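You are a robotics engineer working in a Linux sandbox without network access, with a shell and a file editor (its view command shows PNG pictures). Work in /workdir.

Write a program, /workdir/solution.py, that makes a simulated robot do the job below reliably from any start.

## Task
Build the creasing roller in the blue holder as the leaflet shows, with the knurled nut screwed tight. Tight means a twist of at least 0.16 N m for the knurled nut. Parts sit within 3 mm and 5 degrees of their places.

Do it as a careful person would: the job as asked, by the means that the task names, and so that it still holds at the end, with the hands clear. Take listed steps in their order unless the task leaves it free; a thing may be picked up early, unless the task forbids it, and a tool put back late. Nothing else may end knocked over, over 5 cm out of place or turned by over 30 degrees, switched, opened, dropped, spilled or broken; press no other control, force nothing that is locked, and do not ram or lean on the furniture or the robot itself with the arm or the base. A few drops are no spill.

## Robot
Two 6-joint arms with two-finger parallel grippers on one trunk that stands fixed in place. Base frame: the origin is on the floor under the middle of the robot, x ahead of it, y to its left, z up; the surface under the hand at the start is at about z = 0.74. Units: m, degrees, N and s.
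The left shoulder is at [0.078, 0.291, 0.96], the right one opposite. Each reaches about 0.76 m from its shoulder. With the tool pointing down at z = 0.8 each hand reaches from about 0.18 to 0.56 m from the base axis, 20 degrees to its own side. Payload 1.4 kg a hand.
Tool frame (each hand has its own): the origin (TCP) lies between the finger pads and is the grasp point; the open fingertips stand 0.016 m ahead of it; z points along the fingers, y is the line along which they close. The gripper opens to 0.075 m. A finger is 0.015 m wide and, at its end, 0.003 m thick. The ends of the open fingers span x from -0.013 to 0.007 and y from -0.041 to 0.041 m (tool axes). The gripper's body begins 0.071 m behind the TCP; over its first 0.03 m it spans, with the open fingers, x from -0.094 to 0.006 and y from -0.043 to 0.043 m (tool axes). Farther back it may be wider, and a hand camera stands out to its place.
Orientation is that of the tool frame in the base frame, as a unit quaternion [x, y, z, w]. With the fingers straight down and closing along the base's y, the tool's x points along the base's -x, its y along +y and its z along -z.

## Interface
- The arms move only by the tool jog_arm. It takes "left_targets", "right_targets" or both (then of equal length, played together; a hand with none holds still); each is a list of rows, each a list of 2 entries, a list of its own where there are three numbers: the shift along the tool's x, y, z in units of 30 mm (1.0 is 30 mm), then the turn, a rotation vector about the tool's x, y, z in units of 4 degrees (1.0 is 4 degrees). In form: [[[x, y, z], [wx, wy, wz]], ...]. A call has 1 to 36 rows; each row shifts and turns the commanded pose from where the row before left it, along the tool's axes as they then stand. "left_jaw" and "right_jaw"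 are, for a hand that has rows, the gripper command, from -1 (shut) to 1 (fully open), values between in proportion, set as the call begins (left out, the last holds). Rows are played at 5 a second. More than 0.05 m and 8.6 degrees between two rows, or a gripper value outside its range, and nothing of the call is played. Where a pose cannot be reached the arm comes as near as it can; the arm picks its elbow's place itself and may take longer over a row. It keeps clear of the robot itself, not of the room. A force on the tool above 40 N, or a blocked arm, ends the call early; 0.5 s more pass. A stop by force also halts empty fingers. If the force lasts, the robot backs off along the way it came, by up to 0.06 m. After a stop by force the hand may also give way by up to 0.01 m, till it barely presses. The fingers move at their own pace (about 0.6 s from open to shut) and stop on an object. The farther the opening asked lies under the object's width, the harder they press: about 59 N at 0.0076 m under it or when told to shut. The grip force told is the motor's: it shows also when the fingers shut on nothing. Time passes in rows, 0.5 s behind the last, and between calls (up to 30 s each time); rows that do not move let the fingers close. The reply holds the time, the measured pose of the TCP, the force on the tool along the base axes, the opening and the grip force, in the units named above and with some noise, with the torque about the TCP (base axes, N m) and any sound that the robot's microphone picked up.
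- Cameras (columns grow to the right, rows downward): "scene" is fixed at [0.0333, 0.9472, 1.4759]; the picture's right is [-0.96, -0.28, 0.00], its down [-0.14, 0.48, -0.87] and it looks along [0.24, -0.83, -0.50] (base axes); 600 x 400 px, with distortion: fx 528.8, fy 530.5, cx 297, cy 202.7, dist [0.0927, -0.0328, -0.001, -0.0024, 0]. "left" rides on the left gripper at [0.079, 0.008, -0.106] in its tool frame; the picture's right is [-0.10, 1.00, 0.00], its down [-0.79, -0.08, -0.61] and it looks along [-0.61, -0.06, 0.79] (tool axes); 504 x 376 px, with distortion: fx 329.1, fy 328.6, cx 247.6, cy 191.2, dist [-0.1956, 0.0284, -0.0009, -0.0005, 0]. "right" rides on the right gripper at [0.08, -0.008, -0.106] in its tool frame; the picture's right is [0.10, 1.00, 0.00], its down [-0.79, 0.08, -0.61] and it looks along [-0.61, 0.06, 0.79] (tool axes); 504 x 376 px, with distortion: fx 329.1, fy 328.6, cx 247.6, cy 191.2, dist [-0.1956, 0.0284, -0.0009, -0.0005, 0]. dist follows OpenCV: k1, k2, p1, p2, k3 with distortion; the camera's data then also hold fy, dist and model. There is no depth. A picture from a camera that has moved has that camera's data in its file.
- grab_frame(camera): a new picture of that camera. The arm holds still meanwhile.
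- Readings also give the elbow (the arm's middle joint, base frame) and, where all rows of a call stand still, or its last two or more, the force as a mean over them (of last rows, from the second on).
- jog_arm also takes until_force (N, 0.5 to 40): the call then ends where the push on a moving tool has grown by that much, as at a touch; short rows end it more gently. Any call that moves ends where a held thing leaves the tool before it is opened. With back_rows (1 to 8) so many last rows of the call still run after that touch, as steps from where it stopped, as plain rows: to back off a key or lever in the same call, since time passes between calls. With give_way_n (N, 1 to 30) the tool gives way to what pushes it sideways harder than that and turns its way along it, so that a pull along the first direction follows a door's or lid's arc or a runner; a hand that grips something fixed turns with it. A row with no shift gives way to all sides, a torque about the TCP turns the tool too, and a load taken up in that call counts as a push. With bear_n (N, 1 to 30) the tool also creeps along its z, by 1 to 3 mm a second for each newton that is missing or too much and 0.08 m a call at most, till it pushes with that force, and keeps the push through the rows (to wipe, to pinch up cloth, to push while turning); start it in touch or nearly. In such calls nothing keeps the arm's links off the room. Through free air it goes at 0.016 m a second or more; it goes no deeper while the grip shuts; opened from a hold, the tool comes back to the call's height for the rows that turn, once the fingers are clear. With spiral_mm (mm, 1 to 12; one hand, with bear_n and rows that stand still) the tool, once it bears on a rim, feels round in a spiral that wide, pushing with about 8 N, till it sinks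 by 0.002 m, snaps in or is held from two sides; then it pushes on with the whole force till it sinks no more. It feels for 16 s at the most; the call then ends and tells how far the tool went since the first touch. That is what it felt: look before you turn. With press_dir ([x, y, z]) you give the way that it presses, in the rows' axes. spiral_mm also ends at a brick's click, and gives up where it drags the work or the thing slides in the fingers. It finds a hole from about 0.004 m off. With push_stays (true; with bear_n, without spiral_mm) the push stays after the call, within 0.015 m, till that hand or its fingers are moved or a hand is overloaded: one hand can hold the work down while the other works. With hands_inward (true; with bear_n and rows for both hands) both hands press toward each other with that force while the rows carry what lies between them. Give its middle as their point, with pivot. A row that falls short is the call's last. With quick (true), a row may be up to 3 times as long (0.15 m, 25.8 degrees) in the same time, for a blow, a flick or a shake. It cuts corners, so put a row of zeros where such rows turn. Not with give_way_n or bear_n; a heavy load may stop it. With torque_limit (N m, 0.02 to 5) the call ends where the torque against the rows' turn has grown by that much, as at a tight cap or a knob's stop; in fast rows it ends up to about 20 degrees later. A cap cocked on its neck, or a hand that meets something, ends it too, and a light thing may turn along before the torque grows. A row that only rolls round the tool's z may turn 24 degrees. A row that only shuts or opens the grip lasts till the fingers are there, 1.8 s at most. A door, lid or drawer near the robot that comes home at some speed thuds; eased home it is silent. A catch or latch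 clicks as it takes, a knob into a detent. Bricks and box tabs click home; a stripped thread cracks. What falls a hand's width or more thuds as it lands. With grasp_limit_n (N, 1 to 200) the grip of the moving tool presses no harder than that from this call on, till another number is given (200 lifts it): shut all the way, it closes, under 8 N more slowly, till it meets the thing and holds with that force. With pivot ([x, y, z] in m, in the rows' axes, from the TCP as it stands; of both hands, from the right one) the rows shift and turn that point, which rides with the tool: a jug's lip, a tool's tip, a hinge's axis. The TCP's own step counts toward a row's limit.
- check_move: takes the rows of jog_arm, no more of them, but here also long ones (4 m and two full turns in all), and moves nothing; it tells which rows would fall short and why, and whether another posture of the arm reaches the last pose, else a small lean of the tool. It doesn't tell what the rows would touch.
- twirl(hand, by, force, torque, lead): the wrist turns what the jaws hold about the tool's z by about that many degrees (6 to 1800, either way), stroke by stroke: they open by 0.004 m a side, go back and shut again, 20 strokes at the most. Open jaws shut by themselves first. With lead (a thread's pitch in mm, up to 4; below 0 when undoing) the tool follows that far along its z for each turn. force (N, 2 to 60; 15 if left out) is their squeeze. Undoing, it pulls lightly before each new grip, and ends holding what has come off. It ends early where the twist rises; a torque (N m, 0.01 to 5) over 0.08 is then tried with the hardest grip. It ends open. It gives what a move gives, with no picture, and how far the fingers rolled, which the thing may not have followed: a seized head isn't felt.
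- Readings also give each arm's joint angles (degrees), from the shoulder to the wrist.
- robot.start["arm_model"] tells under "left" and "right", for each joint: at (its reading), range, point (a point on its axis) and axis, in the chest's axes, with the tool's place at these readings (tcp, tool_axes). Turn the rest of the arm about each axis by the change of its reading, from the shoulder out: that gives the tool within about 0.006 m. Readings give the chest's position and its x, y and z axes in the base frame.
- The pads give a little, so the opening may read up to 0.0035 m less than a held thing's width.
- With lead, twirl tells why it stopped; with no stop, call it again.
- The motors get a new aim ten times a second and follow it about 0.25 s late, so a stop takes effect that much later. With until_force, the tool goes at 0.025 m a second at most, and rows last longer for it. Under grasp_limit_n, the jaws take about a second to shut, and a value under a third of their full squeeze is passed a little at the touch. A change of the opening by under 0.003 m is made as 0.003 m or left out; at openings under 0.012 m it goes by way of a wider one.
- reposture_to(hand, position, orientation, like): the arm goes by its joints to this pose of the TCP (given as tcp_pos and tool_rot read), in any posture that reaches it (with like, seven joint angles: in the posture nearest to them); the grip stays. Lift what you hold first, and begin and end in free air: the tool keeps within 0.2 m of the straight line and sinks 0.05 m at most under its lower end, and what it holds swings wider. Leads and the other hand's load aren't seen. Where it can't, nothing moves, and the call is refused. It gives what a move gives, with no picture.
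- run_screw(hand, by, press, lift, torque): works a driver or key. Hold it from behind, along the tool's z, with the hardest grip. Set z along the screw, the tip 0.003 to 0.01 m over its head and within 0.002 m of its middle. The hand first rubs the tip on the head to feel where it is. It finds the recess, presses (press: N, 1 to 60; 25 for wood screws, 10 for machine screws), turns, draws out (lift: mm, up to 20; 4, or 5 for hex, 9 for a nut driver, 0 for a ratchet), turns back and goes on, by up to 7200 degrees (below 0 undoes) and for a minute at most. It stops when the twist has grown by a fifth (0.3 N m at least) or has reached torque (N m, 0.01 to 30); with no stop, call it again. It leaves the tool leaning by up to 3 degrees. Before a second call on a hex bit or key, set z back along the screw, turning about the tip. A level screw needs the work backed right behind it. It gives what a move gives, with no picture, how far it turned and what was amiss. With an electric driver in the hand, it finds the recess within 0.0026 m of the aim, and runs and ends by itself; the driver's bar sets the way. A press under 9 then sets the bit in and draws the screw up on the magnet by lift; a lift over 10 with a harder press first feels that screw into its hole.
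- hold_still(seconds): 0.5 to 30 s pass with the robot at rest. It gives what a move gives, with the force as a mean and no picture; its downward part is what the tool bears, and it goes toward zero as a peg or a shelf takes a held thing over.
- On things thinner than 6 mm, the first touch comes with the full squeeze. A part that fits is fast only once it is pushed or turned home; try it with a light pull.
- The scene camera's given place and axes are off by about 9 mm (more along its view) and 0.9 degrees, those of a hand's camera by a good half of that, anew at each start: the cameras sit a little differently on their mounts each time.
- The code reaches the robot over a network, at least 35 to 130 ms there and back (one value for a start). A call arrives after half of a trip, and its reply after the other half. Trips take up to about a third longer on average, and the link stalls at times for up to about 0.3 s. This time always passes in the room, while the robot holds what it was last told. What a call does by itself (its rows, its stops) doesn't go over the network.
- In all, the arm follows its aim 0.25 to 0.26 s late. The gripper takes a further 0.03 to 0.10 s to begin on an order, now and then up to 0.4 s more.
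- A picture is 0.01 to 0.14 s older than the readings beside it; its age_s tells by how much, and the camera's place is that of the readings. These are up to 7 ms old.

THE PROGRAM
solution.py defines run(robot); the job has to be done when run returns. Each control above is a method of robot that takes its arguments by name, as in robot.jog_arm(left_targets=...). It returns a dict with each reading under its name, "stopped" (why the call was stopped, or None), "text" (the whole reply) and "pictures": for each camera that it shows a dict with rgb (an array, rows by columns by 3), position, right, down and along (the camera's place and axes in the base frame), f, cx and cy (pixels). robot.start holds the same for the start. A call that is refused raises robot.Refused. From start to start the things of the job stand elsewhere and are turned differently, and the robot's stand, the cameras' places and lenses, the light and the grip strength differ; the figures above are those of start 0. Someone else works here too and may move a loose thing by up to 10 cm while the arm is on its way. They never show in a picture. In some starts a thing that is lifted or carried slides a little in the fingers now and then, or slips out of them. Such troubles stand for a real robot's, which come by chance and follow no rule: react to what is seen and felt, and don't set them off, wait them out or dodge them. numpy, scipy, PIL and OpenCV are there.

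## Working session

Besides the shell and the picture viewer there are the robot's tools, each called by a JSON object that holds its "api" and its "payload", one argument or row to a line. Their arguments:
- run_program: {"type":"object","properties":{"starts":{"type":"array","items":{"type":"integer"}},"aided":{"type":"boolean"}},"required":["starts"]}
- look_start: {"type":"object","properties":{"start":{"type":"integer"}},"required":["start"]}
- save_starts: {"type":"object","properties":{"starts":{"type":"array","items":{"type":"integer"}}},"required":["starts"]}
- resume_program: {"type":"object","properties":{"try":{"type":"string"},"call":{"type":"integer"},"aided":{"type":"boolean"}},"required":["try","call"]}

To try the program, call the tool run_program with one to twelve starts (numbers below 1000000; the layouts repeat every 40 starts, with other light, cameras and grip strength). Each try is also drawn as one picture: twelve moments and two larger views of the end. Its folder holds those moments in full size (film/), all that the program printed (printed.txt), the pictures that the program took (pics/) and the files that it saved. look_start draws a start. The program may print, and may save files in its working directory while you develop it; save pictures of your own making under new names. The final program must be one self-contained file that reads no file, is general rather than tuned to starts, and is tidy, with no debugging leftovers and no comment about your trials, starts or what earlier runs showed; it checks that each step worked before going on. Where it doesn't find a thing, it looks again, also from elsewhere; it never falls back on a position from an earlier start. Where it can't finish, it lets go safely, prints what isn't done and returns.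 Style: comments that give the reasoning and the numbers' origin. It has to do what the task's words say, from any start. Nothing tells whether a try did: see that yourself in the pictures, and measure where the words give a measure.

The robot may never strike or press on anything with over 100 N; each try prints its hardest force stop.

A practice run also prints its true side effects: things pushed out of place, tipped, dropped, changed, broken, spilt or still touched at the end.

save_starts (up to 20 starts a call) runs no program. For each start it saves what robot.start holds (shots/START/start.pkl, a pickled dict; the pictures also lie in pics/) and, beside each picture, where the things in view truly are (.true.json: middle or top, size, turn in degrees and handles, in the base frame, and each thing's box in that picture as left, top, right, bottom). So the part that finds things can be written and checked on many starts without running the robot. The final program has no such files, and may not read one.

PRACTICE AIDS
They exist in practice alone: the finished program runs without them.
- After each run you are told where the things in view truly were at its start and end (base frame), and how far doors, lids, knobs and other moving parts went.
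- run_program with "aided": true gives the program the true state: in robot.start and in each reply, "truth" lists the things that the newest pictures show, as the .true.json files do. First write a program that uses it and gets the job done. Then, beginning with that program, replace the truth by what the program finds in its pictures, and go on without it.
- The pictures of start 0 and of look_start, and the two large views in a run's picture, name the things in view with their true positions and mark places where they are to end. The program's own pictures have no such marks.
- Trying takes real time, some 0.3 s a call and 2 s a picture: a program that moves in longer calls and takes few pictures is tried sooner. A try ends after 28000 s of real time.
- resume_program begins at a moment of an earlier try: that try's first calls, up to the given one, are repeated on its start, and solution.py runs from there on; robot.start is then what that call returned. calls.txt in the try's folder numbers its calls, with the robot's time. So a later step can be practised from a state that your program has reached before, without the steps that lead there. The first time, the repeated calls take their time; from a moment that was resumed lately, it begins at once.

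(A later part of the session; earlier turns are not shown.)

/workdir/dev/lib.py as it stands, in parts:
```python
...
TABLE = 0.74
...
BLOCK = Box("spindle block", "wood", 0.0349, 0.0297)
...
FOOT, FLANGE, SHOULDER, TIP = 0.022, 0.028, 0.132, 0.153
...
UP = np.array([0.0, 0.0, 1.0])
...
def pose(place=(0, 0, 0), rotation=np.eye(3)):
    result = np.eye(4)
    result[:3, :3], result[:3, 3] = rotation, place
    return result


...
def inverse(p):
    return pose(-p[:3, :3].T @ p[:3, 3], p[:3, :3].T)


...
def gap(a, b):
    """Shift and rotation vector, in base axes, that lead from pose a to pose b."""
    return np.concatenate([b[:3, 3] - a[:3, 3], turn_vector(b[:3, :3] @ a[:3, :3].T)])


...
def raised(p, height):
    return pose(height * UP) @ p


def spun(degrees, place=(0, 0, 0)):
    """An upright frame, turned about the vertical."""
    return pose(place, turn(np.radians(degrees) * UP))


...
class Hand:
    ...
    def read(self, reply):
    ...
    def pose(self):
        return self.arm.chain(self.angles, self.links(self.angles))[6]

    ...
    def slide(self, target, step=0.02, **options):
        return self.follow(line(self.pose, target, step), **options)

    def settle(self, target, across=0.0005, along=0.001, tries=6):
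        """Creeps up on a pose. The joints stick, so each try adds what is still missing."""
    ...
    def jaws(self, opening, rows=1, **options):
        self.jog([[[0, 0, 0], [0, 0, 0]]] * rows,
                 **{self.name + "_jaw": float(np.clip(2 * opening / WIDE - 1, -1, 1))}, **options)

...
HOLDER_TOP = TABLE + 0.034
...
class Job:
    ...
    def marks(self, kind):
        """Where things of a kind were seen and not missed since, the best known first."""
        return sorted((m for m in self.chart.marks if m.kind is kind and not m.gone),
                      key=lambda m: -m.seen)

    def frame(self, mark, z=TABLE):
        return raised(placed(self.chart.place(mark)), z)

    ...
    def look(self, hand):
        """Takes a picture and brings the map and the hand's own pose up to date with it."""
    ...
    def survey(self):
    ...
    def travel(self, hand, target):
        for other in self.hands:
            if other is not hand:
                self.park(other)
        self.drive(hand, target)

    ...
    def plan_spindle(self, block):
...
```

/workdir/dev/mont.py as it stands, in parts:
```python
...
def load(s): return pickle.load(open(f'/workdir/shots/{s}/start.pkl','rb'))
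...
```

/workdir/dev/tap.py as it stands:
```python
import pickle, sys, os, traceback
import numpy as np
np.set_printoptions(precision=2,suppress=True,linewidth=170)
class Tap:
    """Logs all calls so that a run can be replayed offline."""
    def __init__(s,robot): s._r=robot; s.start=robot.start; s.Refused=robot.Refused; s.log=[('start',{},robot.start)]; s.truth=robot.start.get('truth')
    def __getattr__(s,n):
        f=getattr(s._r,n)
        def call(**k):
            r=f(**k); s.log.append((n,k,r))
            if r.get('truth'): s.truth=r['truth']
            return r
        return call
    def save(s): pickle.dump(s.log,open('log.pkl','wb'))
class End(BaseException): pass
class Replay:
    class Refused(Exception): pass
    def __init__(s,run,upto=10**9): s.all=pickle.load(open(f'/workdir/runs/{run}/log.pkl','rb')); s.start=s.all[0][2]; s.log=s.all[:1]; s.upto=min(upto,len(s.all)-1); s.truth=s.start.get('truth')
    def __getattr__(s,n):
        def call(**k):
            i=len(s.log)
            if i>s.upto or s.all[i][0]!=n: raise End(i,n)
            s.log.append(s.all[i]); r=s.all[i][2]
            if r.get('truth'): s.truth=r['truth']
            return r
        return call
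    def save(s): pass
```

View /workdir/v/a.png

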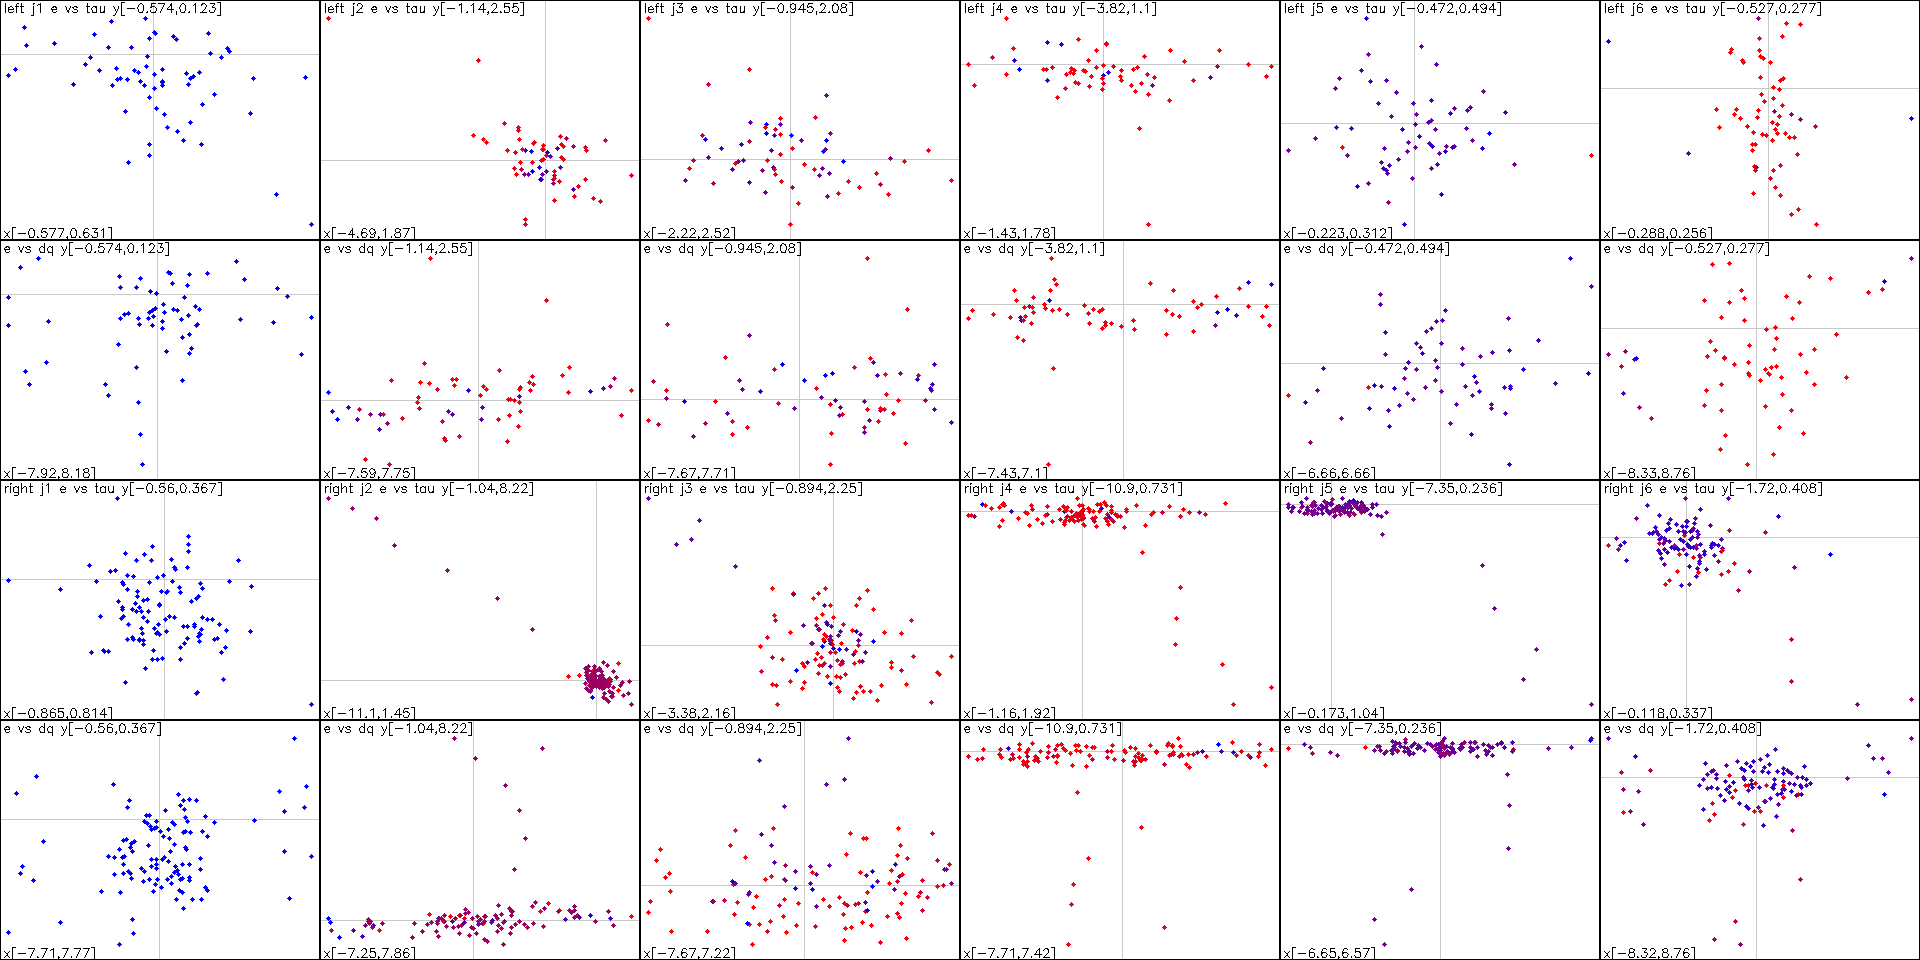

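```bash
cd /workdir/dev; python3 - <<'EOF'
import pickle,numpy as np
np.set_printoptions(precision=2,suppress=True,linewidth=200,formatter={'float':lambda v:'%6.2f'%v})
o=pickle.load(open('/tmp/fric.pkl','rb'))
for name,a,b in (('left',36,58),('right',63,98)):
  D=o[name]; prev=None
  for d in D:
    if a<=d[0]<=b: print(int(d[0]),'dcmd',d[13:19]+d[1:7]-prev[1:7],'dq',d[13:19],'e',d[1:7],'tau',d[7:13])
    prev=d
log=pickle.load(open('/workdir/runs/010_start8/log.pkl','rb')); print(log[55][2]['text']); print(log[55][2].keys())
EOF
```

```text
36 dcmd [  0.32   0.05  -0.02  -0.16   0.14   0.50] dq [  0.36   0.19  -0.18  -0.03   0.12   0.49] e [  0.07   0.06   0.12  -0.46  -0.09   0.21] tau [  0.01   0.11   0.52   0.41  -0.01   0.03]
38 dcmd [  0.07  -0.18   0.16  -0.10  -0.00   0.02] dq [  0.18   0.01   0.01  -0.05  -0.06   0.19] e [ -0.04  -0.13   0.28  -0.52  -0.03   0.04] tau [ -0.03   0.33   0.56   0.30   0.04   0.03]
39 dcmd [ -0.11  -0.19   0.16  -0.06   0.05  -0.16] dq [ -0.18  -0.11   0.09   0.03  -0.05  -0.17] e [  0.02  -0.21   0.35  -0.60   0.07   0.05] tau [ -0.18   0.03   0.01  -0.01   0.10  -0.02]
40 dcmd [ -0.03  -0.12   0.12  -0.03   0.10  -0.02] dq [  0.05   0.01  -0.05  -0.06   0.14   0.03] e [ -0.05  -0.34   0.52  -0.57   0.03  -0.00] tau [  0.04   0.19  -0.38  -0.40  -0.04   0.02]
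41 dcmd [  0.00   0.00  -0.00   0.00  -0.00  -0.00] dq [ -0.00  -0.09   0.13  -0.12   0.24  -0.04] e [ -0.05  -0.25   0.39  -0.45  -0.21   0.03] tau [ -0.14  -0.06  -0.38  -0.26   0.03   0.02]
43 dcmd [ -0.12  -3.98  -6.17  10.16  -0.03  -0.11] dq [  0.03  -3.71  -5.24   9.75  -0.10   0.07] e [ -0.19  -0.52  -0.54  -0.05  -0.14  -0.15] tau [ -0.11   0.61   0.58   0.10   0.04  -0.04]
44 dcmd [ 14.61  33.69 -53.43  19.31   8.12  30.01] dq [ 14.40  33.45 -53.66  19.56   7.49  29.72] e [  0.02  -0.28  -0.30  -0.29   0.49   0.15] tau [  0.30   1.87   2.52   1.72  -0.08  -0.07]
46 dcmd [  0.07  -0.00   2.96  -3.04   0.43   0.41] dq [  0.19   0.06   2.87  -2.94   0.95   0.65] e [ -0.10  -0.35  -0.21  -0.40  -0.03  -0.08] tau [ -0.03   0.87   1.34   0.95  -0.02  -0.09]
48 dcmd [  0.00   0.06   1.89  -2.05  -0.51  -0.18] dq [  0.01   0.19   1.82  -1.99  -0.44  -0.15] e [ -0.12  -0.47  -0.14  -0.46  -0.11  -0.11] tau [  0.00   0.71   0.37  -0.00   0.03  -0.02]
50 dcmd [ -0.00  -0.24   0.19  -0.08  -0.14  -0.04] dq [ -0.01  -0.06   0.12  -0.00   0.09  -0.02] e [ -0.11  -0.65  -0.07  -0.54  -0.34  -0.13] tau [ -0.16   0.63   0.22  -0.15   0.05   0.01]
51 dcmd [  0.00  -0.20   0.07  -0.07  -0.19  -0.02] dq [ -0.03  -0.13   0.22  -0.37  -0.23   0.10] e [ -0.08  -0.73  -0.22  -0.25  -0.30  -0.26] tau [  0.40   0.20  -0.24  -0.39  -0.10   0.05]
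52 dcmd [  0.01  -0.08  -0.15   0.29  -0.00  -0.09] dq [ -0.01  -0.13   0.12   0.19  -0.18  -0.46] e [ -0.05  -0.68  -0.49  -0.15  -0.12   0.11] tau [ -0.21   1.04   0.76   0.19   0.12  -0.05]
53 dcmd [  0.02   0.05  -0.28   0.16   0.18   0.33] dq [  0.15   0.10  -0.36   0.26   0.53   0.66] e [ -0.18  -0.73  -0.41  -0.25  -0.47  -0.22] tau [  0.01   1.18   1.08   0.47  -0.02  -0.02]
54 dcmd [ -0.07   0.20   1.47  -1.75  -0.29  -0.27] dq [ -0.18  -0.15   1.38  -1.80  -0.56  -0.38] e [ -0.08  -0.38  -0.32  -0.20  -0.21  -0.11] tau [  0.15   0.30  -0.15  -0.34  -0.05   0.02]
55 dcmd [  0.02   0.67   1.80  -2.03   0.22   0.09] dq [  0.09  -0.38   0.88  -0.70   0.14   0.06] e [ -0.15   0.66   0.60  -1.53  -0.13  -0.08] tau [ -0.01  -0.87  -0.15   0.39   0.05  -0.06]
56 dcmd [  0.01   1.61   2.23  -3.20   0.14   0.07] dq [ -0.06  -0.28   0.76  -0.91  -0.04  -0.11] e [ -0.08   2.55   2.08  -3.82   0.05   0.10] tau [ -0.13  -4.69  -2.22   0.48   0.06  -0.04]
57 dcmd [  0.00   0.00  -0.00   0.00   0.00   0.00] dq [ -0.02   0.76   1.99  -2.96   0.11  -0.05] e [ -0.06   1.79   0.08  -0.87  -0.06   0.15] tau [ -0.06  -1.45  -0.15   0.70   0.01  -0.02]
58 dcmd [  2.01 -12.00  14.32  -0.85   0.50   2.12] dq [  2.03 -10.05  14.41  -1.87   0.55   2.30] e [ -0.09  -0.16  -0.02   0.15  -0.11  -0.02] tau [ -0.10  -0.52  -1.51  -1.17   0.03  -0.01]
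64 dcmd [  0.36   1.95   2.21  -4.50  -0.18   0.16] dq [  0.41   1.75   2.31  -4.35  -0.08   0.42] e [ -0.01   0.45  -0.43   0.11  -0.08  -0.08] tau [ -0.24  -0.13  -0.28  -0.23   0.03   0.00]
65 dcmd [ -0.05   1.32   0.58  -1.94  -0.15  -0.27] dq [ -0.02   1.00   1.02  -2.24  -0.00  -0.38] e [ -0.04   0.77  -0.87   0.41  -0.23   0.03] tau [ -0.20   0.88   1.79   1.45   0.05   0.02]
67 dcmd [ -0.00   0.34  -0.37   0.26  -0.16   0.09] dq [ -0.03   0.68  -0.79   0.44  -0.08  -0.03] e [ -0.02   0.42  -0.45   0.23  -0.32   0.15] tau [  0.20  -0.09   0.21   0.30  -0.04   0.01]
68 dcmd [ -0.00  -0.35   0.39  -0.16  -0.12   0.11] dq [ -0.01  -0.22   0.14   0.13  -0.36   0.03] e [ -0.01   0.30  -0.19  -0.06  -0.08   0.23] tau [ -0.38  -0.40  -0.21  -0.02   0.11  -0.04]
69 dcmd [  0.00  -0.18   0.29  -0.29   0.24   0.10] dq [ -0.03  -0.07   0.49  -0.64   0.08   0.33] e [  0.02   0.20  -0.39   0.29   0.08   0.00] tau [ -0.20  -1.16  -1.32  -0.79   0.12  -0.04]
70 dcmd [  0.00  -0.10  -0.21   0.33   0.22  -0.20] dq [  0.04  -0.03   0.03   0.29   0.29  -0.11] e [ -0.02   0.12  -0.62   0.33   0.01  -0.10] tau [ -0.23   0.53   0.50   0.25   0.06   0.00]
71 dcmd [ -0.00  -0.08  -0.23   0.05  -0.03  -0.14] dq [  0.02   0.05  -0.15   0.09  -0.02  -0.22] e [ -0.05  -0.01  -0.70   0.29   0.00  -0.01] tau [ -0.57   0.24   0.12   0.00   0.16  -0.03]
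72 dcmd [ -0.00  -0.10  -0.11  -0.04  -0.03   0.08] dq [  0.00   0.03  -0.82   0.46   0.08   0.11] e [ -0.05  -0.13   0.01  -0.21  -0.11  -0.05] tau [ -0.15  -0.05  -0.02  -0.00   0.06  -0.03]
73 dcmd [ -0.00  -0.00   0.00  -0.00  -0.00  -0.00] dq [ -0.01  -0.11   0.30  -0.20  -0.00  -0.01] e [ -0.04  -0.02  -0.29  -0.01  -0.11  -0.03] tau [  0.21   0.05   0.13   0.12  -0.03  -0.03]
75 dcmd [ -0.01  -3.15  -3.27   6.42  -0.02  -0.00] dq [ -0.04  -2.75  -2.85   5.94  -0.08  -0.04] e [ -0.01  -0.42  -0.71   0.46  -0.05   0.00] tau [  0.04   0.91   0.67   0.22  -0.04   0.01]
76 dcmd [ 14.75 -29.84  17.37  12.55   0.02  -0.01] dq [ 14.71 -29.80  16.68  13.25  -0.07   0.12] e [  0.04  -0.45  -0.02  -0.24   0.05  -0.13] tau [ -0.30  -0.34  -1.33  -1.16   0.09  -0.03]
78 dcmd [  0.09  -0.11   2.68  -2.94  -0.24  -0.11] dq [  0.08  -0.47   2.94  -3.10  -0.06  -0.30] e [  0.04  -0.10  -0.28  -0.08  -0.13   0.07] tau [  0.06  -0.02  -0.57  -0.58   0.01  -0.05]
79 dcmd [  0.01   0.40   1.26  -1.43  -0.18   0.15] dq [  0.12  -0.02   1.45  -1.51  -0.19   0.14] e [ -0.06   0.32  -0.47  -0.01  -0.13   0.07] tau [  0.09  -0.18   0.05   0.17  -0.02   0.01]
80 dcmd [ -0.11   0.42  -0.19   0.08   0.01   0.06] dq [  0.02   0.08   0.18  -0.26   0.01   0.02] e [ -0.19   0.67  -0.84   0.32  -0.13   0.11] tau [ -0.10   0.42   0.81   0.55   0.07  -0.05]
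81 dcmd [ -0.13   0.41  -0.37   0.33   0.01   0.03] dq [ -0.19   0.45  -0.32   0.24   0.00   0.21] e [ -0.14   0.63  -0.89   0.42  -0.12  -0.07] tau [ -0.23  -0.35  -1.02  -0.80   0.04   0.02]
82 dcmd [ -0.11  -0.04  -0.07   0.11   0.01  -0.18] dq [ -0.15   0.16  -0.38   0.29  -0.18  -0.13] e [ -0.09   0.43  -0.59   0.23   0.06  -0.12] tau [ -0.12   0.70   1.33   0.88   0.08  -0.01]
83 dcmd [ -0.02  -0.20   0.30  -0.18   0.18  -0.10] dq [  0.03   0.01  -0.02   0.00   0.01   0.03] e [ -0.15   0.21  -0.28   0.05   0.24  -0.25] tau [ -0.09   0.14   0.39   0.30   0.05   0.02]
84 dcmd [ -0.03  -0.21   0.31  -0.19   0.18  -0.11] dq [  0.01  -0.12   0.65  -0.53   0.34  -0.18] e [ -0.18   0.12  -0.61   0.39   0.07  -0.18] tau [  0.26  -0.37  -1.04  -0.81  -0.12   0.04]
86 dcmd [  0.03  -0.16  -0.07   0.14  -0.15   0.02] dq [  0.21   0.05  -0.13   0.23   0.09  -0.02] e [ -0.36  -0.09  -0.56   0.30  -0.18  -0.14] tau [  0.09   0.27  -0.79  -0.99  -0.04  -0.04]
87 dcmd [ -0.05  -0.16   0.02  -0.08  -0.25   0.05] dq [ -0.24  -0.15  -0.06   0.02  -0.21   0.01] e [ -0.17  -0.11  -0.48   0.20  -0.21  -0.10] tau [  0.21   0.14  -0.12  -0.18  -0.09   0.04]
88 dcmd [  0.04  -0.06   0.08  -0.10  -0.11   0.04] dq [  0.07  -0.15   0.24  -0.09   0.01  -0.04] e [ -0.20  -0.03  -0.64   0.19  -0.33  -0.02] tau [  0.30   0.29   0.07  -0.15  -0.11   0.01]
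89 dcmd [  0.01   0.08  -0.13  -0.02  -0.11   0.07] dq [ -0.01   0.02  -0.05   0.03  -0.00  -0.01] e [ -0.18   0.04  -0.72   0.14  -0.44   0.06] tau [  0.00   0.57   0.42   0.07   0.01  -0.01]
90 dcmd [  0.02   0.08  -0.11  -0.04  -0.11   0.08] dq [  0.05  -0.10  -0.23  -0.11  -0.20   0.08] e [ -0.21   0.22  -0.60   0.21  -0.35   0.06] tau [  0.13  -0.43  -1.11  -0.84  -0.06   0.02]
91 dcmd [  0.00   0.16   0.12   0.05   0.09   0.03] dq [ -0.01   0.09   0.19  -0.03   0.03  -0.02] e [ -0.20   0.29  -0.66   0.28  -0.29   0.11] tau [ -0.20  -0.13  -0.57  -0.52   0.08  -0.00]
92 dcmd [  0.02   0.38   2.79  -2.98   0.07   0.06] dq [ -0.08   0.14   2.62  -2.80  -0.11   0.04] e [ -0.10   0.53  -0.49   0.10  -0.11   0.13] tau [ -0.26   0.11   0.13   0.08   0.10  -0.01]
93 dcmd [  0.05   0.82   3.41  -3.99   0.15   0.03] dq [ -0.01   0.54   3.72  -4.26  -0.00  -0.01] e [ -0.04   0.82  -0.81   0.37   0.04   0.16] tau [  0.08   0.28   0.37   0.18  -0.00   0.00]
94 dcmd [  0.07   3.73   7.89 -11.39   0.11   0.05] dq [  0.09   4.31   7.19 -11.11   0.15   0.32] e [ -0.05   0.23  -0.10   0.09  -0.01  -0.11] tau [ -0.02  -0.16  -0.07   0.02   0.00   0.01]
96 dcmd [ -0.00  -0.00   0.00  -0.00   0.00  -0.00] dq [ -0.02   0.03   0.20  -0.23  -0.01  -0.02] e [ -0.03   0.21  -0.30   0.31  -0.01  -0.08] tau [  0.48  -0.28  -0.20  -0.02  -0.17   0.05]
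98 dcmd [ -0.01  -4.85 -17.52  22.15   0.19  -0.29] dq [  0.10  -4.59 -17.12  22.11   0.10  -0.14] e [ -0.13  -0.05  -0.70   0.35   0.08  -0.23] tau [ -0.18   0.57   0.54   0.16   0.10  -0.09]
clock: 107.1
left_tcp_pos: [0.3862, -0.0573, 0.8824]
left_tool_rot: [0.293, 0.944, -0.034, 0.148]
left_wrist_force: [-1.0, 1.2, 2.3]
left_ft_torque: [0.08, 0.02, -0.02]
left_opening: 0.0111
left_gripper_force: 55.9
left_joint angles: [48.2, 44.4, 0.0, 64.7, 54.2, 95.3, 13.0]
left_elbow: [0.1961, 0.1469, 1.1489]
right_tcp_pos: [0.2637, -0.3778, 1.0005]
right_tool_rot: [-0.002, 1.0, 0.007, 0.03]
right_wrist_force: [0.3, -0.1, 0.2]
right_ft_torque: [0.04, 0.02, 0.02]
right_opening: 0.075
right_gripper_force: 0.0
right_joint angles: [-18.7, -5.4, 0.0, 104.6, 77.8, 88.1, -18.8]
right_elbow: [0.0559, -0.2981, 1.2229]
left joints allow a turn about the tool's z of: [130.0, -100.0]
chest position: [-0.0001, -0.0001, 0.9601]
chest axes: [[1.0, 0.0, 0.0], [0.0, 1.0, 0.0], [0.0, 0.0, 1.0]]
dict_keys(['stopped', 'text', 'clock', 'left_tcp_pos', 'left_tool_rot', 'left_wrist_force', 'left_ft_torque', 'left_opening', 'left_gripper_force', 'left_joint angles', 'left_elbow', 'right_tcp_pos', 'right_tool_rot', 'right_wrist_force', 'right_ft_torque', 'right_opening', 'right_gripper_force', 'right_joint angles', 'right_elbow', "left joints allow a turn about the tool's z of", 'chest position', 'chest axes', 'truth', 'pictures'])
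```

```bash
cd /workdir; cp solution.py dev/exp_010.py; cat > solution.py <<'EOF'
import numpy as np
np.set_printoptions(suppress=True,linewidth=200,formatter={'float':lambda v:'%5.1f'%v})
def run(robot):
    p0=np.array(robot.start['left_tcp_pos']); Z=[[0,0,0],[0,0,0]]
    def series(tag,f,n):
        R=[f() for _ in range(n)]; P=(np.array([r['left_tcp_pos'] for r in R])-p0)*1e3
        print(tag,'t',R[0]['clock'],R[-1]['clock'])
        for k in range(3): print('  ','xyz'[k],P[:,k])
        print('   Fz',np.array([r['left_wrist_force'][2] for r in R]))
    series('hold',lambda:robot.hold_still(seconds=0.5),16)
    series('zero row',lambda:robot.jog_arm(left_targets=[Z]),16)
    series('hold',lambda:robot.hold_still(seconds=0.5),8)
    series('right hand rows',lambda:robot.jog_arm(right_targets=[Z]),8)
    series('up .3mm',lambda:robot.jog_arm(left_targets=[[[0,0,-0.01],[0,0,0]]]),16)
    series('zero row',lambda:robot.jog_arm(left_targets=[Z]*5),8)
EOF
```

```text
(no output)
```

{"api": "resume_program", "payload": {
  "try": "010_start8",
  "call": 46,
  "aided": true
}}

```text
start 8: the program ran to its end; ended at 172 s after 72 calls; force stops 0; side effects: cr spindle is still touched; picture: runs/011_start8/film.png
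truly, at the start (base frame, m): steel spindle middle [0.343, 0.122, 0.824], turned -107.0 degrees; feed wheel middle [0.524, -0.101, 0.749], turned 37.0 degrees; short spacer middle [0.234, -0.164, 0.748], turned -80.0 degrees; creasing wheel middle [0.288, -0.105, 0.747], turned -173.0 degrees; long spacer middle [0.428, -0.153, 0.756], turned -128.0 degrees; creasing wheel middle [0.273, 0.009, 0.747], turned -93.0 degrees; steel collar middle [0.439, 0.024, 0.746], turned -156.0 degrees; knurled nut middle [0.315, -0.29, 0.747], turned 112.0 degrees; spindle block middle [0.343, 0.122, 0.755], turned -107.0 degrees; gusset envelope right flap middle [0.349, 0.331, 0.741], turned to -0.0 degrees (shut 90.0, open 0.0); gusset envelope right gusset middle [0.349, 0.36, 0.741], turned to -0.0 degrees (shut 90.0, open 0.0); leaflet middle [0.702, -0.095, 0.873], turned -96.0 degrees; gusset envelope middle [0.349, 0.45, 0.741], turned -90.0 degrees; gusset envelope bottom gusset middle [0.281, 0.45, 0.741], turned to 0.0 degrees (shut 90.0, open 0.0); gusset envelope bottom flap middle [0.233, 0.45, 0.741], turned to 0.0 degrees (shut 90.0, open 0.0); gusset envelope top gusset middle [0.419, 0.45, 0.741], turned to 0.0 degrees (shut 90.0, open 0.0)
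truly, at the end (base frame, m): steel spindle middle [0.386, -0.049, 0.863], turned -90.0 degrees; feed wheel middle [0.524, -0.101, 0.749], turned 37.0 degrees; short spacer middle [0.234, -0.164, 0.748], turned -80.0 degrees; creasing wheel middle [0.288, -0.105, 0.747], turned -173.0 degrees; long spacer middle [0.428, -0.153, 0.756], turned -128.0 degrees; creasing wheel middle [0.273, 0.009, 0.747], turned -93.0 degrees; steel collar middle [0.439, 0.024, 0.746], turned -156.0 degrees; knurled nut middle [0.315, -0.29, 0.747], turned 112.0 degrees; spindle block middle [0.341, 0.123, 0.755], turned -107.0 degrees; leaflet middle [0.702, -0.095, 0.873], turned -96.0 degrees; gusset envelope right flap middle [0.349, 0.331, 0.741], turned to -0.0 degrees (shut 90.0, open 0.0); gusset envelope right gusset middle [0.349, 0.36, 0.741], turned to -0.0 degrees (shut 90.0, open 0.0)
truly, parts that move: gusset envelope right flap turns from 90 (shut) to 0 (open) degrees: -0 at the start, -0 to -0 on the way, -0 at the end; gusset envelope right gusset turns from 90 (shut) to 0 (open) degrees: -0 at the start, -0 to -0 on the way, -0 at the end; gusset envelope bottom gusset turns from 90 (shut) to 0 (open) degrees: 0 at the start, 0 to 0 on the way, 0 at the end; gusset envelope bottom flap turns from 90 (shut) to 0 (open) degrees: 0 at the start, 0 to 0 on the way, 0 at the end; gusset envelope top gusset turns from 90 (shut) to 0 (open) degrees: 0 at the start, 0 to 0 on the way, 0 at the end; gusset envelope top flap turns from 90 (shut) to 0 (open) degrees: 0 at the start, 0 to 0 on the way, 0 at the end; gusset envelope tab turns from 90 (shut) to 0 (open) degrees: 0 at the start, 0 to 0 on the way, 0 at the end
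hold t 99.8 116.6
   x [  0.2   0.2   0.2   0.2   0.2   0.2   0.2   0.1   0.1   0.1   0.1   0.1   0.1   0.1   0.1   0.1]
   y [  0.2   0.2   0.2   0.2   0.2   0.2   0.2   0.2   0.2   0.2   0.2   0.2   0.2   0.2   0.2   0.2]
   z [  0.2   0.2   0.1   0.1   0.1   0.1   0.1   0.1   0.1   0.1   0.1   0.1   0.1   0.1   0.1   0.0]
   Fz [ -1.0  -1.7  -1.2  -1.5  -1.0  -1.7  -1.3  -1.6  -1.1  -2.4  -1.3  -1.1  -1.1  -1.8  -2.6  -1.3]
zero row t 117.5 129.9
   x [  0.1   0.1   0.1   0.0   0.0   0.0   0.0   0.0   0.0   0.0   0.0   0.0   0.0   0.0   0.0   0.0]
   y [  0.2   0.2   0.2   0.2   0.1   0.1   0.1   0.1   0.1   0.1   0.1   0.1   0.1   0.1   0.1   0.1]
   z [  0.0   0.0   0.0   0.0   0.0   0.0   0.0   0.0   0.0   0.0   0.0   0.0   0.0   0.0   0.0   0.0]
   Fz [ -0.5  -1.9  -1.8  -1.9  -2.1  -1.3  -1.6  -0.9  -0.8  -1.6  -1.7  -2.0  -1.3  -1.6  -2.1  -1.1]
hold t 131.0 138.9
   x [  0.0   0.0   0.0   0.0   0.0  -0.1  -0.1  -0.1]
   y [  0.1   0.1   0.1   0.1   0.1   0.1   0.1   0.1]
   z [  0.0   0.0   0.0   0.0   0.0   0.0  -0.1  -0.1]
   Fz [ -1.7  -1.1  -1.2  -0.3  -1.4  -0.8  -1.1  -1.2]
right hand rows t 139.7 145.7
   x [ -0.1  -0.1  -0.1  -0.1  -0.1  -0.1  -0.1  -0.1]
   y [  0.1   0.1   0.1   0.1   0.1   0.1   0.1   0.1]
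   z [ -0.1  -0.1  -0.1  -0.1  -0.1  -0.1  -0.1  -0.1]
   Fz [ -0.6  -1.8  -2.1  -0.9  -1.8  -1.8  -0.8  -1.7]
up .3mm t 146.5 159.1
   x [  0.1  -0.3  -0.2  -0.3  -0.3  -0.1  -0.5  -0.4  -0.8  -0.8  -0.8  -1.5  -1.5  -1.5  -1.5  -1.7]
   y [  0.1  -0.2  -0.2  -0.2  -0.2   0.6   0.3   0.4   0.3   0.3   0.3   0.7   0.7   0.7   0.7   1.5]
   z [ -0.3   0.0  -0.2  -0.2  -0.2  -0.5  -0.5  -0.6  -0.5  -0.6  -0.6  -0.7  -0.7  -0.7  -0.7  -0.5]
   Fz [ -1.3  -0.6  -1.4  -1.2  -1.5  -1.4  -1.8  -2.1  -1.7  -1.4  -1.7  -1.8  -2.5  -1.1  -1.0  -2.1]
zero row t 160.7 172.1
   x [ -1.7  -1.7  -1.7  -1.7  -1.7  -1.8  -1.8  -1.8]
   y [  1.5   1.4   1.4   1.4   1.4   1.2   1.2   1.1]
   z [ -0.5  -0.4  -0.4  -0.3  -0.2  -0.2  -0.2  -0.1]
   Fz [ -2.6  -1.9  -2.0  -1.9  -2.2  -1.5  -1.5  -1.8]
```

```bash
cd /workdir; cat > solution.py <<'EOF'
import numpy as np
np.set_printoptions(suppress=True,linewidth=200,formatter={'float':lambda v:'%5.1f'%v})
def run(robot):
    p0=np.array(robot.start['left_tcp_pos']); Z=[[0,0,0],[0,0,0]]
    def series(tag,f,n):
        R=[f(i) for i in range(n)]; P=(np.array([r['left_tcp_pos'] for r in R])-p0)*1e3
        print(tag,'t',R[0]['clock'],R[-1]['clock'])
        for k in range(3): print('  ','xyz'[k],P[:,k])
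    z=lambda mm:[[0,0,mm/30],[0,0,0]]
    series('tiny',lambda i:robot.jog_arm(left_targets=[z(0.003*(-1)**i)]),12)
    series('tiny x8',lambda i:robot.jog_arm(left_targets=[z(0.003),z(-0.003)]*4),8)
    series('+-0.3',lambda i:robot.jog_arm(left_targets=[z(0.3*(-1)**i)]),16)
    series('+-0.3 x8',lambda i:robot.jog_arm(left_targets=[z(0.3),z(-0.3)]*4),10)
    series('up 10 down 10',lambda i:robot.jog_arm(left_targets=[z(-5)]*2+[z(2)]*5),12)
    series('up 10 down 10 slow',lambda i:robot.jog_arm(left_targets=[z(-5)]*2+[z(0.5)]*20),8)
EOF
```

```text
(no output)
```

{"api": "resume_program", "payload": {
  "try": "010_start8",
  "call": 46
}}

```text
start 8: the program ran to its end; ended at 227 s after 66 calls; force stops 0; side effects: cr spindle is still touched; picture: runs/012_start8/film.png
truly, at the start (base frame, m): steel spindle middle [0.343, 0.122, 0.824], turned -107.0 degrees; feed wheel middle [0.524, -0.101, 0.749], turned 37.0 degrees; short spacer middle [0.234, -0.164, 0.748], turned -80.0 degrees; creasing wheel middle [0.288, -0.105, 0.747], turned -173.0 degrees; long spacer middle [0.428, -0.153, 0.756], turned -128.0 degrees; creasing wheel middle [0.273, 0.009, 0.747], turned -93.0 degrees; steel collar middle [0.439, 0.024, 0.746], turned -156.0 degrees; knurled nut middle [0.315, -0.29, 0.747], turned 112.0 degrees; spindle block middle [0.343, 0.122, 0.755], turned -107.0 degrees; gusset envelope right flap middle [0.349, 0.331, 0.741], turned to -0.0 degrees (shut 90.0, open 0.0); gusset envelope right gusset middle [0.349, 0.36, 0.741], turned to -0.0 degrees (shut 90.0, open 0.0); leaflet middle [0.702, -0.095, 0.873], turned -96.0 degrees; gusset envelope middle [0.349, 0.45, 0.741], turned -90.0 degrees; gusset envelope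 bottom gusset middle [0.281, 0.45, 0.741], turned to 0.0 degrees (shut 90.0, open 0.0); gusset envelope bottom flap middle [0.233, 0.45, 0.741], turned to 0.0 degrees (shut 90.0, open 0.0); gusset envelope top gusset middle [0.419, 0.45, 0.741], turned to 0.0 degrees (shut 90.0, open 0.0)
truly, at the end (base frame, m): steel spindle middle [0.387, -0.051, 0.865], turned -90.0 degrees; feed wheel middle [0.524, -0.101, 0.749], turned 37.0 degrees; short spacer middle [0.234, -0.164, 0.748], turned -80.0 degrees; creasing wheel middle [0.288, -0.105, 0.747], turned -173.0 degrees; long spacer middle [0.428, -0.153, 0.756], turned -128.0 degrees; creasing wheel middle [0.273, 0.009, 0.747], turned -93.0 degrees; steel collar middle [0.439, 0.024, 0.746], turned -156.0 degrees; knurled nut middle [0.315, -0.29, 0.747], turned 112.0 degrees; spindle block middle [0.341, 0.123, 0.755], turned -107.0 degrees; leaflet middle [0.702, -0.095, 0.873], turned -96.0 degrees; gusset envelope right flap middle [0.349, 0.331, 0.741], turned to -0.0 degrees (shut 90.0, open 0.0)
truly, parts that move: gusset envelope right flap turns from 90 (shut) to 0 (open) degrees: -0 at the start, -0 to -0 on the way, -0 at the end; gusset envelope right gusset turns from 90 (shut) to 0 (open) degrees: -0 at the start, -0 to -0 on the way, -0 at the end; gusset envelope bottom gusset turns from 90 (shut) to 0 (open) degrees: 0 at the start, 0 to 0 on the way, 0 at the end; gusset envelope bottom flap turns from 90 (shut) to 0 (open) degrees: 0 at the start, 0 to 0 on the way, 0 at the end; gusset envelope top gusset turns from 90 (shut) to 0 (open) degrees: 0 at the start, 0 to 0 on the way, 0 at the end
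tiny t 99.5 108.7
   x [  0.2   0.2   0.2   0.2   0.2   0.2   0.2   0.2   0.2   0.2   0.1   0.1]
   y [  0.2   0.2   0.2   0.2   0.2   0.2   0.2   0.2   0.2   0.2   0.2   0.2]
   z [  0.2   0.2   0.2   0.1   0.1   0.1   0.1   0.1   0.1   0.1   0.1   0.1]
tiny x8 t 110.9 126.5
   x [  0.1   0.1   0.1   0.1   0.0   0.0   0.0   0.0]
   y [  0.2   0.2   0.2   0.2   0.2   0.1   0.1   0.1]
   z [  0.1   0.1   0.1   0.0   0.0   0.0   0.0   0.0]
+-0.3 t 127.4 139.8
   x [  0.2   0.2   0.2   0.2   0.4  -0.4  -0.3  -0.3  -0.3  -0.3  -0.3  -0.4  -0.4  -0.4  -0.4  -0.4]
   y [  0.2   0.2   0.2   0.2   0.2   0.4   0.5   0.5   0.5   0.6   0.6   0.4   0.4   0.4   0.4   0.4]
   z [ -0.1  -0.1  -0.1  -0.1  -0.8  -1.3  -1.3  -1.3  -1.3  -1.3  -1.4  -1.3  -1.2  -1.2  -1.2  -1.2]
+-0.3 x8 t 142.1 162.2
   x [ -0.4  -0.7  -0.3  -0.3  -0.2  -0.2   0.0  -0.2  -0.2   0.0]
   y [  0.3  -0.1   0.1   0.1   0.2  -0.1  -0.1   0.2   0.0   0.1]
   z [ -1.2  -1.7  -1.6  -1.6  -1.6  -1.0  -1.0  -1.0  -1.4  -0.8]
up 10 down 10 t 164.2 186.6
   x [ -0.6  -0.6  -0.9  -0.2  -0.4  -0.2  -0.4  -0.4  -0.6  -0.8  -0.7  -0.7]
   y [ -0.3   0.2  -0.7  -0.6  -0.3  -0.4  -0.5  -0.7  -1.2  -0.3   0.1  -1.0]
   z [  1.0   1.1   1.4   1.5   0.5   1.0   0.8   1.9   1.7  -0.5   0.3   0.2]
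up 10 down 10 slow t 191.7 226.8
   x [ -0.5  -1.2  -0.9  -0.8  -1.1  -0.7  -0.6  -1.3]
   y [  0.0  -0.2  -0.2  -0.4  -0.2  -0.1  -0.4  -0.9]
   z [  0.2   1.0   1.2   0.8   0.9   0.3   1.0   1.8]
```

```bash
cd /workdir; head -3 runs/012_start8/calls.txt; tail -2 runs/012_start8/calls.txt; cat >> dev/tap.py <<'EOF'
class Hybrid(Tap):
    """Answers the first calls from an earlier run's log, then goes on with the real robot."""
    def __init__(s,robot,run,upto):
        s.old=pickle.load(open(f'/workdir/runs/{run}/log.pkl','rb'))[:upto+1]; s._r=robot; s.Refused=robot.Refused; s.start=s.old[0][2]; s.log=s.old[:1]; s.truth=s.start.get('truth')
    def skip(s): s.log=list(s.old)
    def __getattr__(s,n):
        def call(**k):
            i=len(s.log)
            if i<len(s.old):
                assert s.old[i][0]==n,(i,n); k,r=s.old[i][1:]
            else: r=getattr(s._r,n)(**k)
            s.log.append((n,k,r))
            if r.get('truth'): s.truth=r['truth']
            return r
        return call
def tr(robot,name): return [(x['centre'],x['tilt'],x.get('yaw')) for x in robot.truth or [] if x['name']==name]
def checkpoint(J,robot,tag):
    J.robot=None
    for h in J.hands: h.robot=None
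    pickle.dump(J,open(f'job_{tag}.pkl','wb')); print('checkpoint',tag,len(robot.log)-1)
    J.robot=robot
    for h in J.hands: h.robot=robot
def restore(robot,run,tag):
    J=pickle.load(open(f'/workdir/runs/{run}/job_{tag}.pkl','rb')); J.robot=robot
    for h in J.hands: h.robot=robot
    return J
EOF
cat > solution.py <<'EOF'
import sys; sys.path.insert(0,'/workdir/dev')
from lib import *
from tap import *
def run(robot):
    robot=Hybrid(robot,'010_start8',46)
    try:
        J=Job(robot); J.survey()
        block=J.marks(BLOCK)[0]; P=J.plan_spindle(block); h=P.hand; name='steel spindle'
        src=lambda: J.frame(block,TABLE+BLOCK.height-FOOT)@spun(P.pick)
        J.travel(h,src()@pose((-0.05,0,0.03))@P.grip); J.look(h)
        h.jaws(0.04); h.slide(src()@P.grip); h.settle(src()@P.grip); J.look(h)
        h.settle(src()@P.grip)
        h.jaws(0); J.look(h); grip=inverse(src())@h.pose; J.in_block=False
        h.slide(raised(src(),0.045)@grip,0.005)
        dst=lambda: J.frame(J.holder,HOLDER_TOP-FOOT)@spun(P.place)
        J.travel(h,raised(dst(),0.045)@grip); J.look(h)
        h.slide(raised(dst(),0.035)@grip); print('live from',len(robot.log))
        def rep(tag):
            J.look(h); g=gap(dst(),h.pose@inverse(grip)); print(len(robot.log)-1,tag,g[:3]*1e3,np.degrees(g[3:]),'F',h.reply['left_wrist_force'],h.reply['clock'],h.reply['stopped'],tr(robot,name))
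        for off in ((0,0),(0.002,0),(0,0.002),(-0.0025,0),(0,-0.003)):
            D=lambda lift: pose((*off,lift))@dst()@grip
            h.slide(D(0.035),0.005); h.slide(D(0.029),0.003); h.slide(D(0.025),0.002); rep('over %s'%(off,))
            down=(h.pose[:3,:3].T@-UP).tolist()
            r=h.read(robot.jog_arm(left_targets=[[[0,0,0],[0,0,0]]]*3,bear_n=8,spiral_mm=4,press_dir=down))
            print([l for l in r['text'].split('\n') if not l.startswith(('left','right','chest','clock'))]); rep('spiral')
            h.slide(raised(h.pose,0.035-gap(dst()@grip,h.pose)[2]),0.004)
    finally: robot.save()
EOF
```

```text
1 2.1 s jog_arm
2 3.5 s jog_arm
3 3.7 s grab_frame
111 221.8 s jog_arm
112 226.8 s jog_arm
```

{"api": "resume_program", "payload": {
  "try": "010_start8",
  "call": 46,
  "aided": true
}}

```text
start 8: the program ran to its end; ended at 221 s after 35 calls; force stops 0; side effects: cr spindle is still touched; picture: runs/013_start8/film.png
truly, at the start (base frame, m): steel spindle middle [0.343, 0.122, 0.824], turned -107.0 degrees; feed wheel middle [0.524, -0.101, 0.749], turned 37.0 degrees; short spacer middle [0.234, -0.164, 0.748], turned -80.0 degrees; creasing wheel middle [0.288, -0.105, 0.747], turned -173.0 degrees; long spacer middle [0.428, -0.153, 0.756], turned -128.0 degrees; creasing wheel middle [0.273, 0.009, 0.747], turned -93.0 degrees; steel collar middle [0.439, 0.024, 0.746], turned -156.0 degrees; knurled nut middle [0.315, -0.29, 0.747], turned 112.0 degrees; spindle block middle [0.343, 0.122, 0.755], turned -107.0 degrees; gusset envelope right flap middle [0.349, 0.331, 0.741], turned to -0.0 degrees (shut 90.0, open 0.0); gusset envelope right gusset middle [0.349, 0.36, 0.741], turned to -0.0 degrees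 (shut 90.0, open 0.0); leaflet middle [0.702, -0.095, 0.873], turned -96.0 degrees; gusset envelope middle [0.349, 0.45, 0.741], turned -90.0 degrees; gusset envelope bottom gusset middle [0.281, 0.45, 0.741], turned to 0.0 degrees (shut 90.0, open 0.0); gusset envelope bottom flap middle [0.233, 0.45, 0.741], turned to 0.0 degrees (shut 90.0, open 0.0); gusset envelope top gusset middle [0.419, 0.45, 0.741], turned to 0.0 degrees (shut 90.0, open 0.0)
truly, at the end (base frame, m): steel spindle middle [0.385, -0.054, 0.85], turned -90.0 degrees; feed wheel middle [0.524, -0.101, 0.749], turned 37.0 degrees; short spacer middle [0.234, -0.164, 0.748], turned -80.0 degrees; creasing wheel middle [0.288, -0.105, 0.747], turned -173.0 degrees; long spacer middle [0.428, -0.153, 0.756], turned -128.0 degrees; creasing wheel middle [0.273, 0.009, 0.747], turned -93.0 degrees; steel collar middle [0.439, 0.024, 0.746], turned -156.0 degrees; knurled nut middle [0.315, -0.29, 0.747], turned 112.0 degrees; spindle block middle [0.341, 0.123, 0.755], turned -107.0 degrees; leaflet middle [0.702, -0.095, 0.873], turned -96.0 degrees; gusset envelope right flap middle [0.349, 0.331, 0.741], turned to -0.0 degrees (shut 90.0, open 0.0)
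truly, parts that move: gusset envelope right flap turns from 90 (shut) to 0 (open) degrees: -0 at the start, -0 to -0 on the way, -0 at the end; gusset envelope right gusset turns from 90 (shut) to 0 (open) degrees: -0 at the start, -0 to -0 on the way, -0 at the end; gusset envelope bottom gusset turns from 90 (shut) to 0 (open) degrees: 0 at the start, 0 to 0 on the way, 0 at the end; gusset envelope bottom flap turns from 90 (shut) to 0 (open) degrees: 0 at the start, 0 to 0 on the way, 0 at the end; gusset envelope top gusset turns from 90 (shut) to 0 (open) degrees: 0 at the start, 0 to 0 on the way, 0 at the end
live from 47
50 over (0, 0) [-0.26  0.96 21.96] [ 0.19  0.07 -0.06] F [0.6, 0.0, -1.5] 125.1 None [([0.387, -0.05, 0.851], 0, -90.0)]
['the left tool went since the first touch: [0.0002, -0.0001, -0.0001]']
52 spiral [ 3.06 -1.71 -0.86] [-0.95 -1.57 -0.56] F [-1.5, 1.7, 8.2] 144.6 None [([0.387, -0.051, 0.828], 0, -90.0)]
57 over (0.002, 0) [-0.69  0.03 21.61] [ 0.24  0.34 -0.07] F [3.6, -4.4, -0.1] 152.0 None [([0.387, -0.05, 0.85], 2, -90.0)]
['the left tool went since the first touch: [0.0015, -0.0006, -0.0214]', 'stopped in row 3 (left hand): it sank and bears again, or is held from two sides; the commanded pose is now the measured one']
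59 spiral [ 1.97 -0.83 -0.2 ] [-0.17  0.13 -0.08] F [0.7, 0.1, -0.4] 157.1 stopped in row 3 (left hand): it sank and bears again, or is held from two sides; the commanded pose is now the measured one [([0.389, -0.051, 0.829], 2, -90.0)]
64 over (0, 0.002) [ 1.79  0.48 28.87] [-0.41 -0.3   0.01] F [0.2, 0.1, -1.4] 163.7 None [([0.388, -0.049, 0.858], 1, -90.0)]
['the left tool went since the first touch: [0.0013, -0.0018, -0.0216]', 'stopped in row 3 (left hand): it sank and bears again, or is held from two sides; the commanded pose is now the measured one']
66 spiral [ 2.55 -0.41 -0.25] [-0.32 -0.18  0.03] F [0.1, -0.3, -0.4] 168.6 stopped in row 3 (left hand): it sank and bears again, or is held from two sides; the commanded pose is now the measured one [([0.388, -0.051, 0.829], 2, -90.0)]
71 over (-0.0025, 0) [-1.22 -1.44 28.34] [-0.29 -0.2  -0.04] F [1.2, -1.3, -1.6] 175.4 None [([0.385, -0.051, 0.858], 2, -90.0)]
['the left tool went since the first touch: [0.0024, 0.0007, -0.0218]']
73 spiral [ 4.52 -2.59 -0.69] [-1.03 -2.05 -0.37] F [-3.1, 5.0, -1.1] 193.8 None [([0.388, -0.051, 0.829], 1, -90.0)]
78 over (0, -0.003) [-2.   -4.31 22.89] [ 0.06  0.26 -0.12] F [-2.0, 2.5, -1.8] 200.6 None [([0.385, -0.054, 0.852], 4, -90.0)]
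['the left tool went since the first touch: [0.0002, -0.0001, -0.0001]']
80 spiral [ 3.36 -5.82 20.35] [-1.22 -2.41 -0.51] F [-1.2, 2.1, 7.7] 218.5 None [([0.385, -0.054, 0.85], 2, -90.0)]
```

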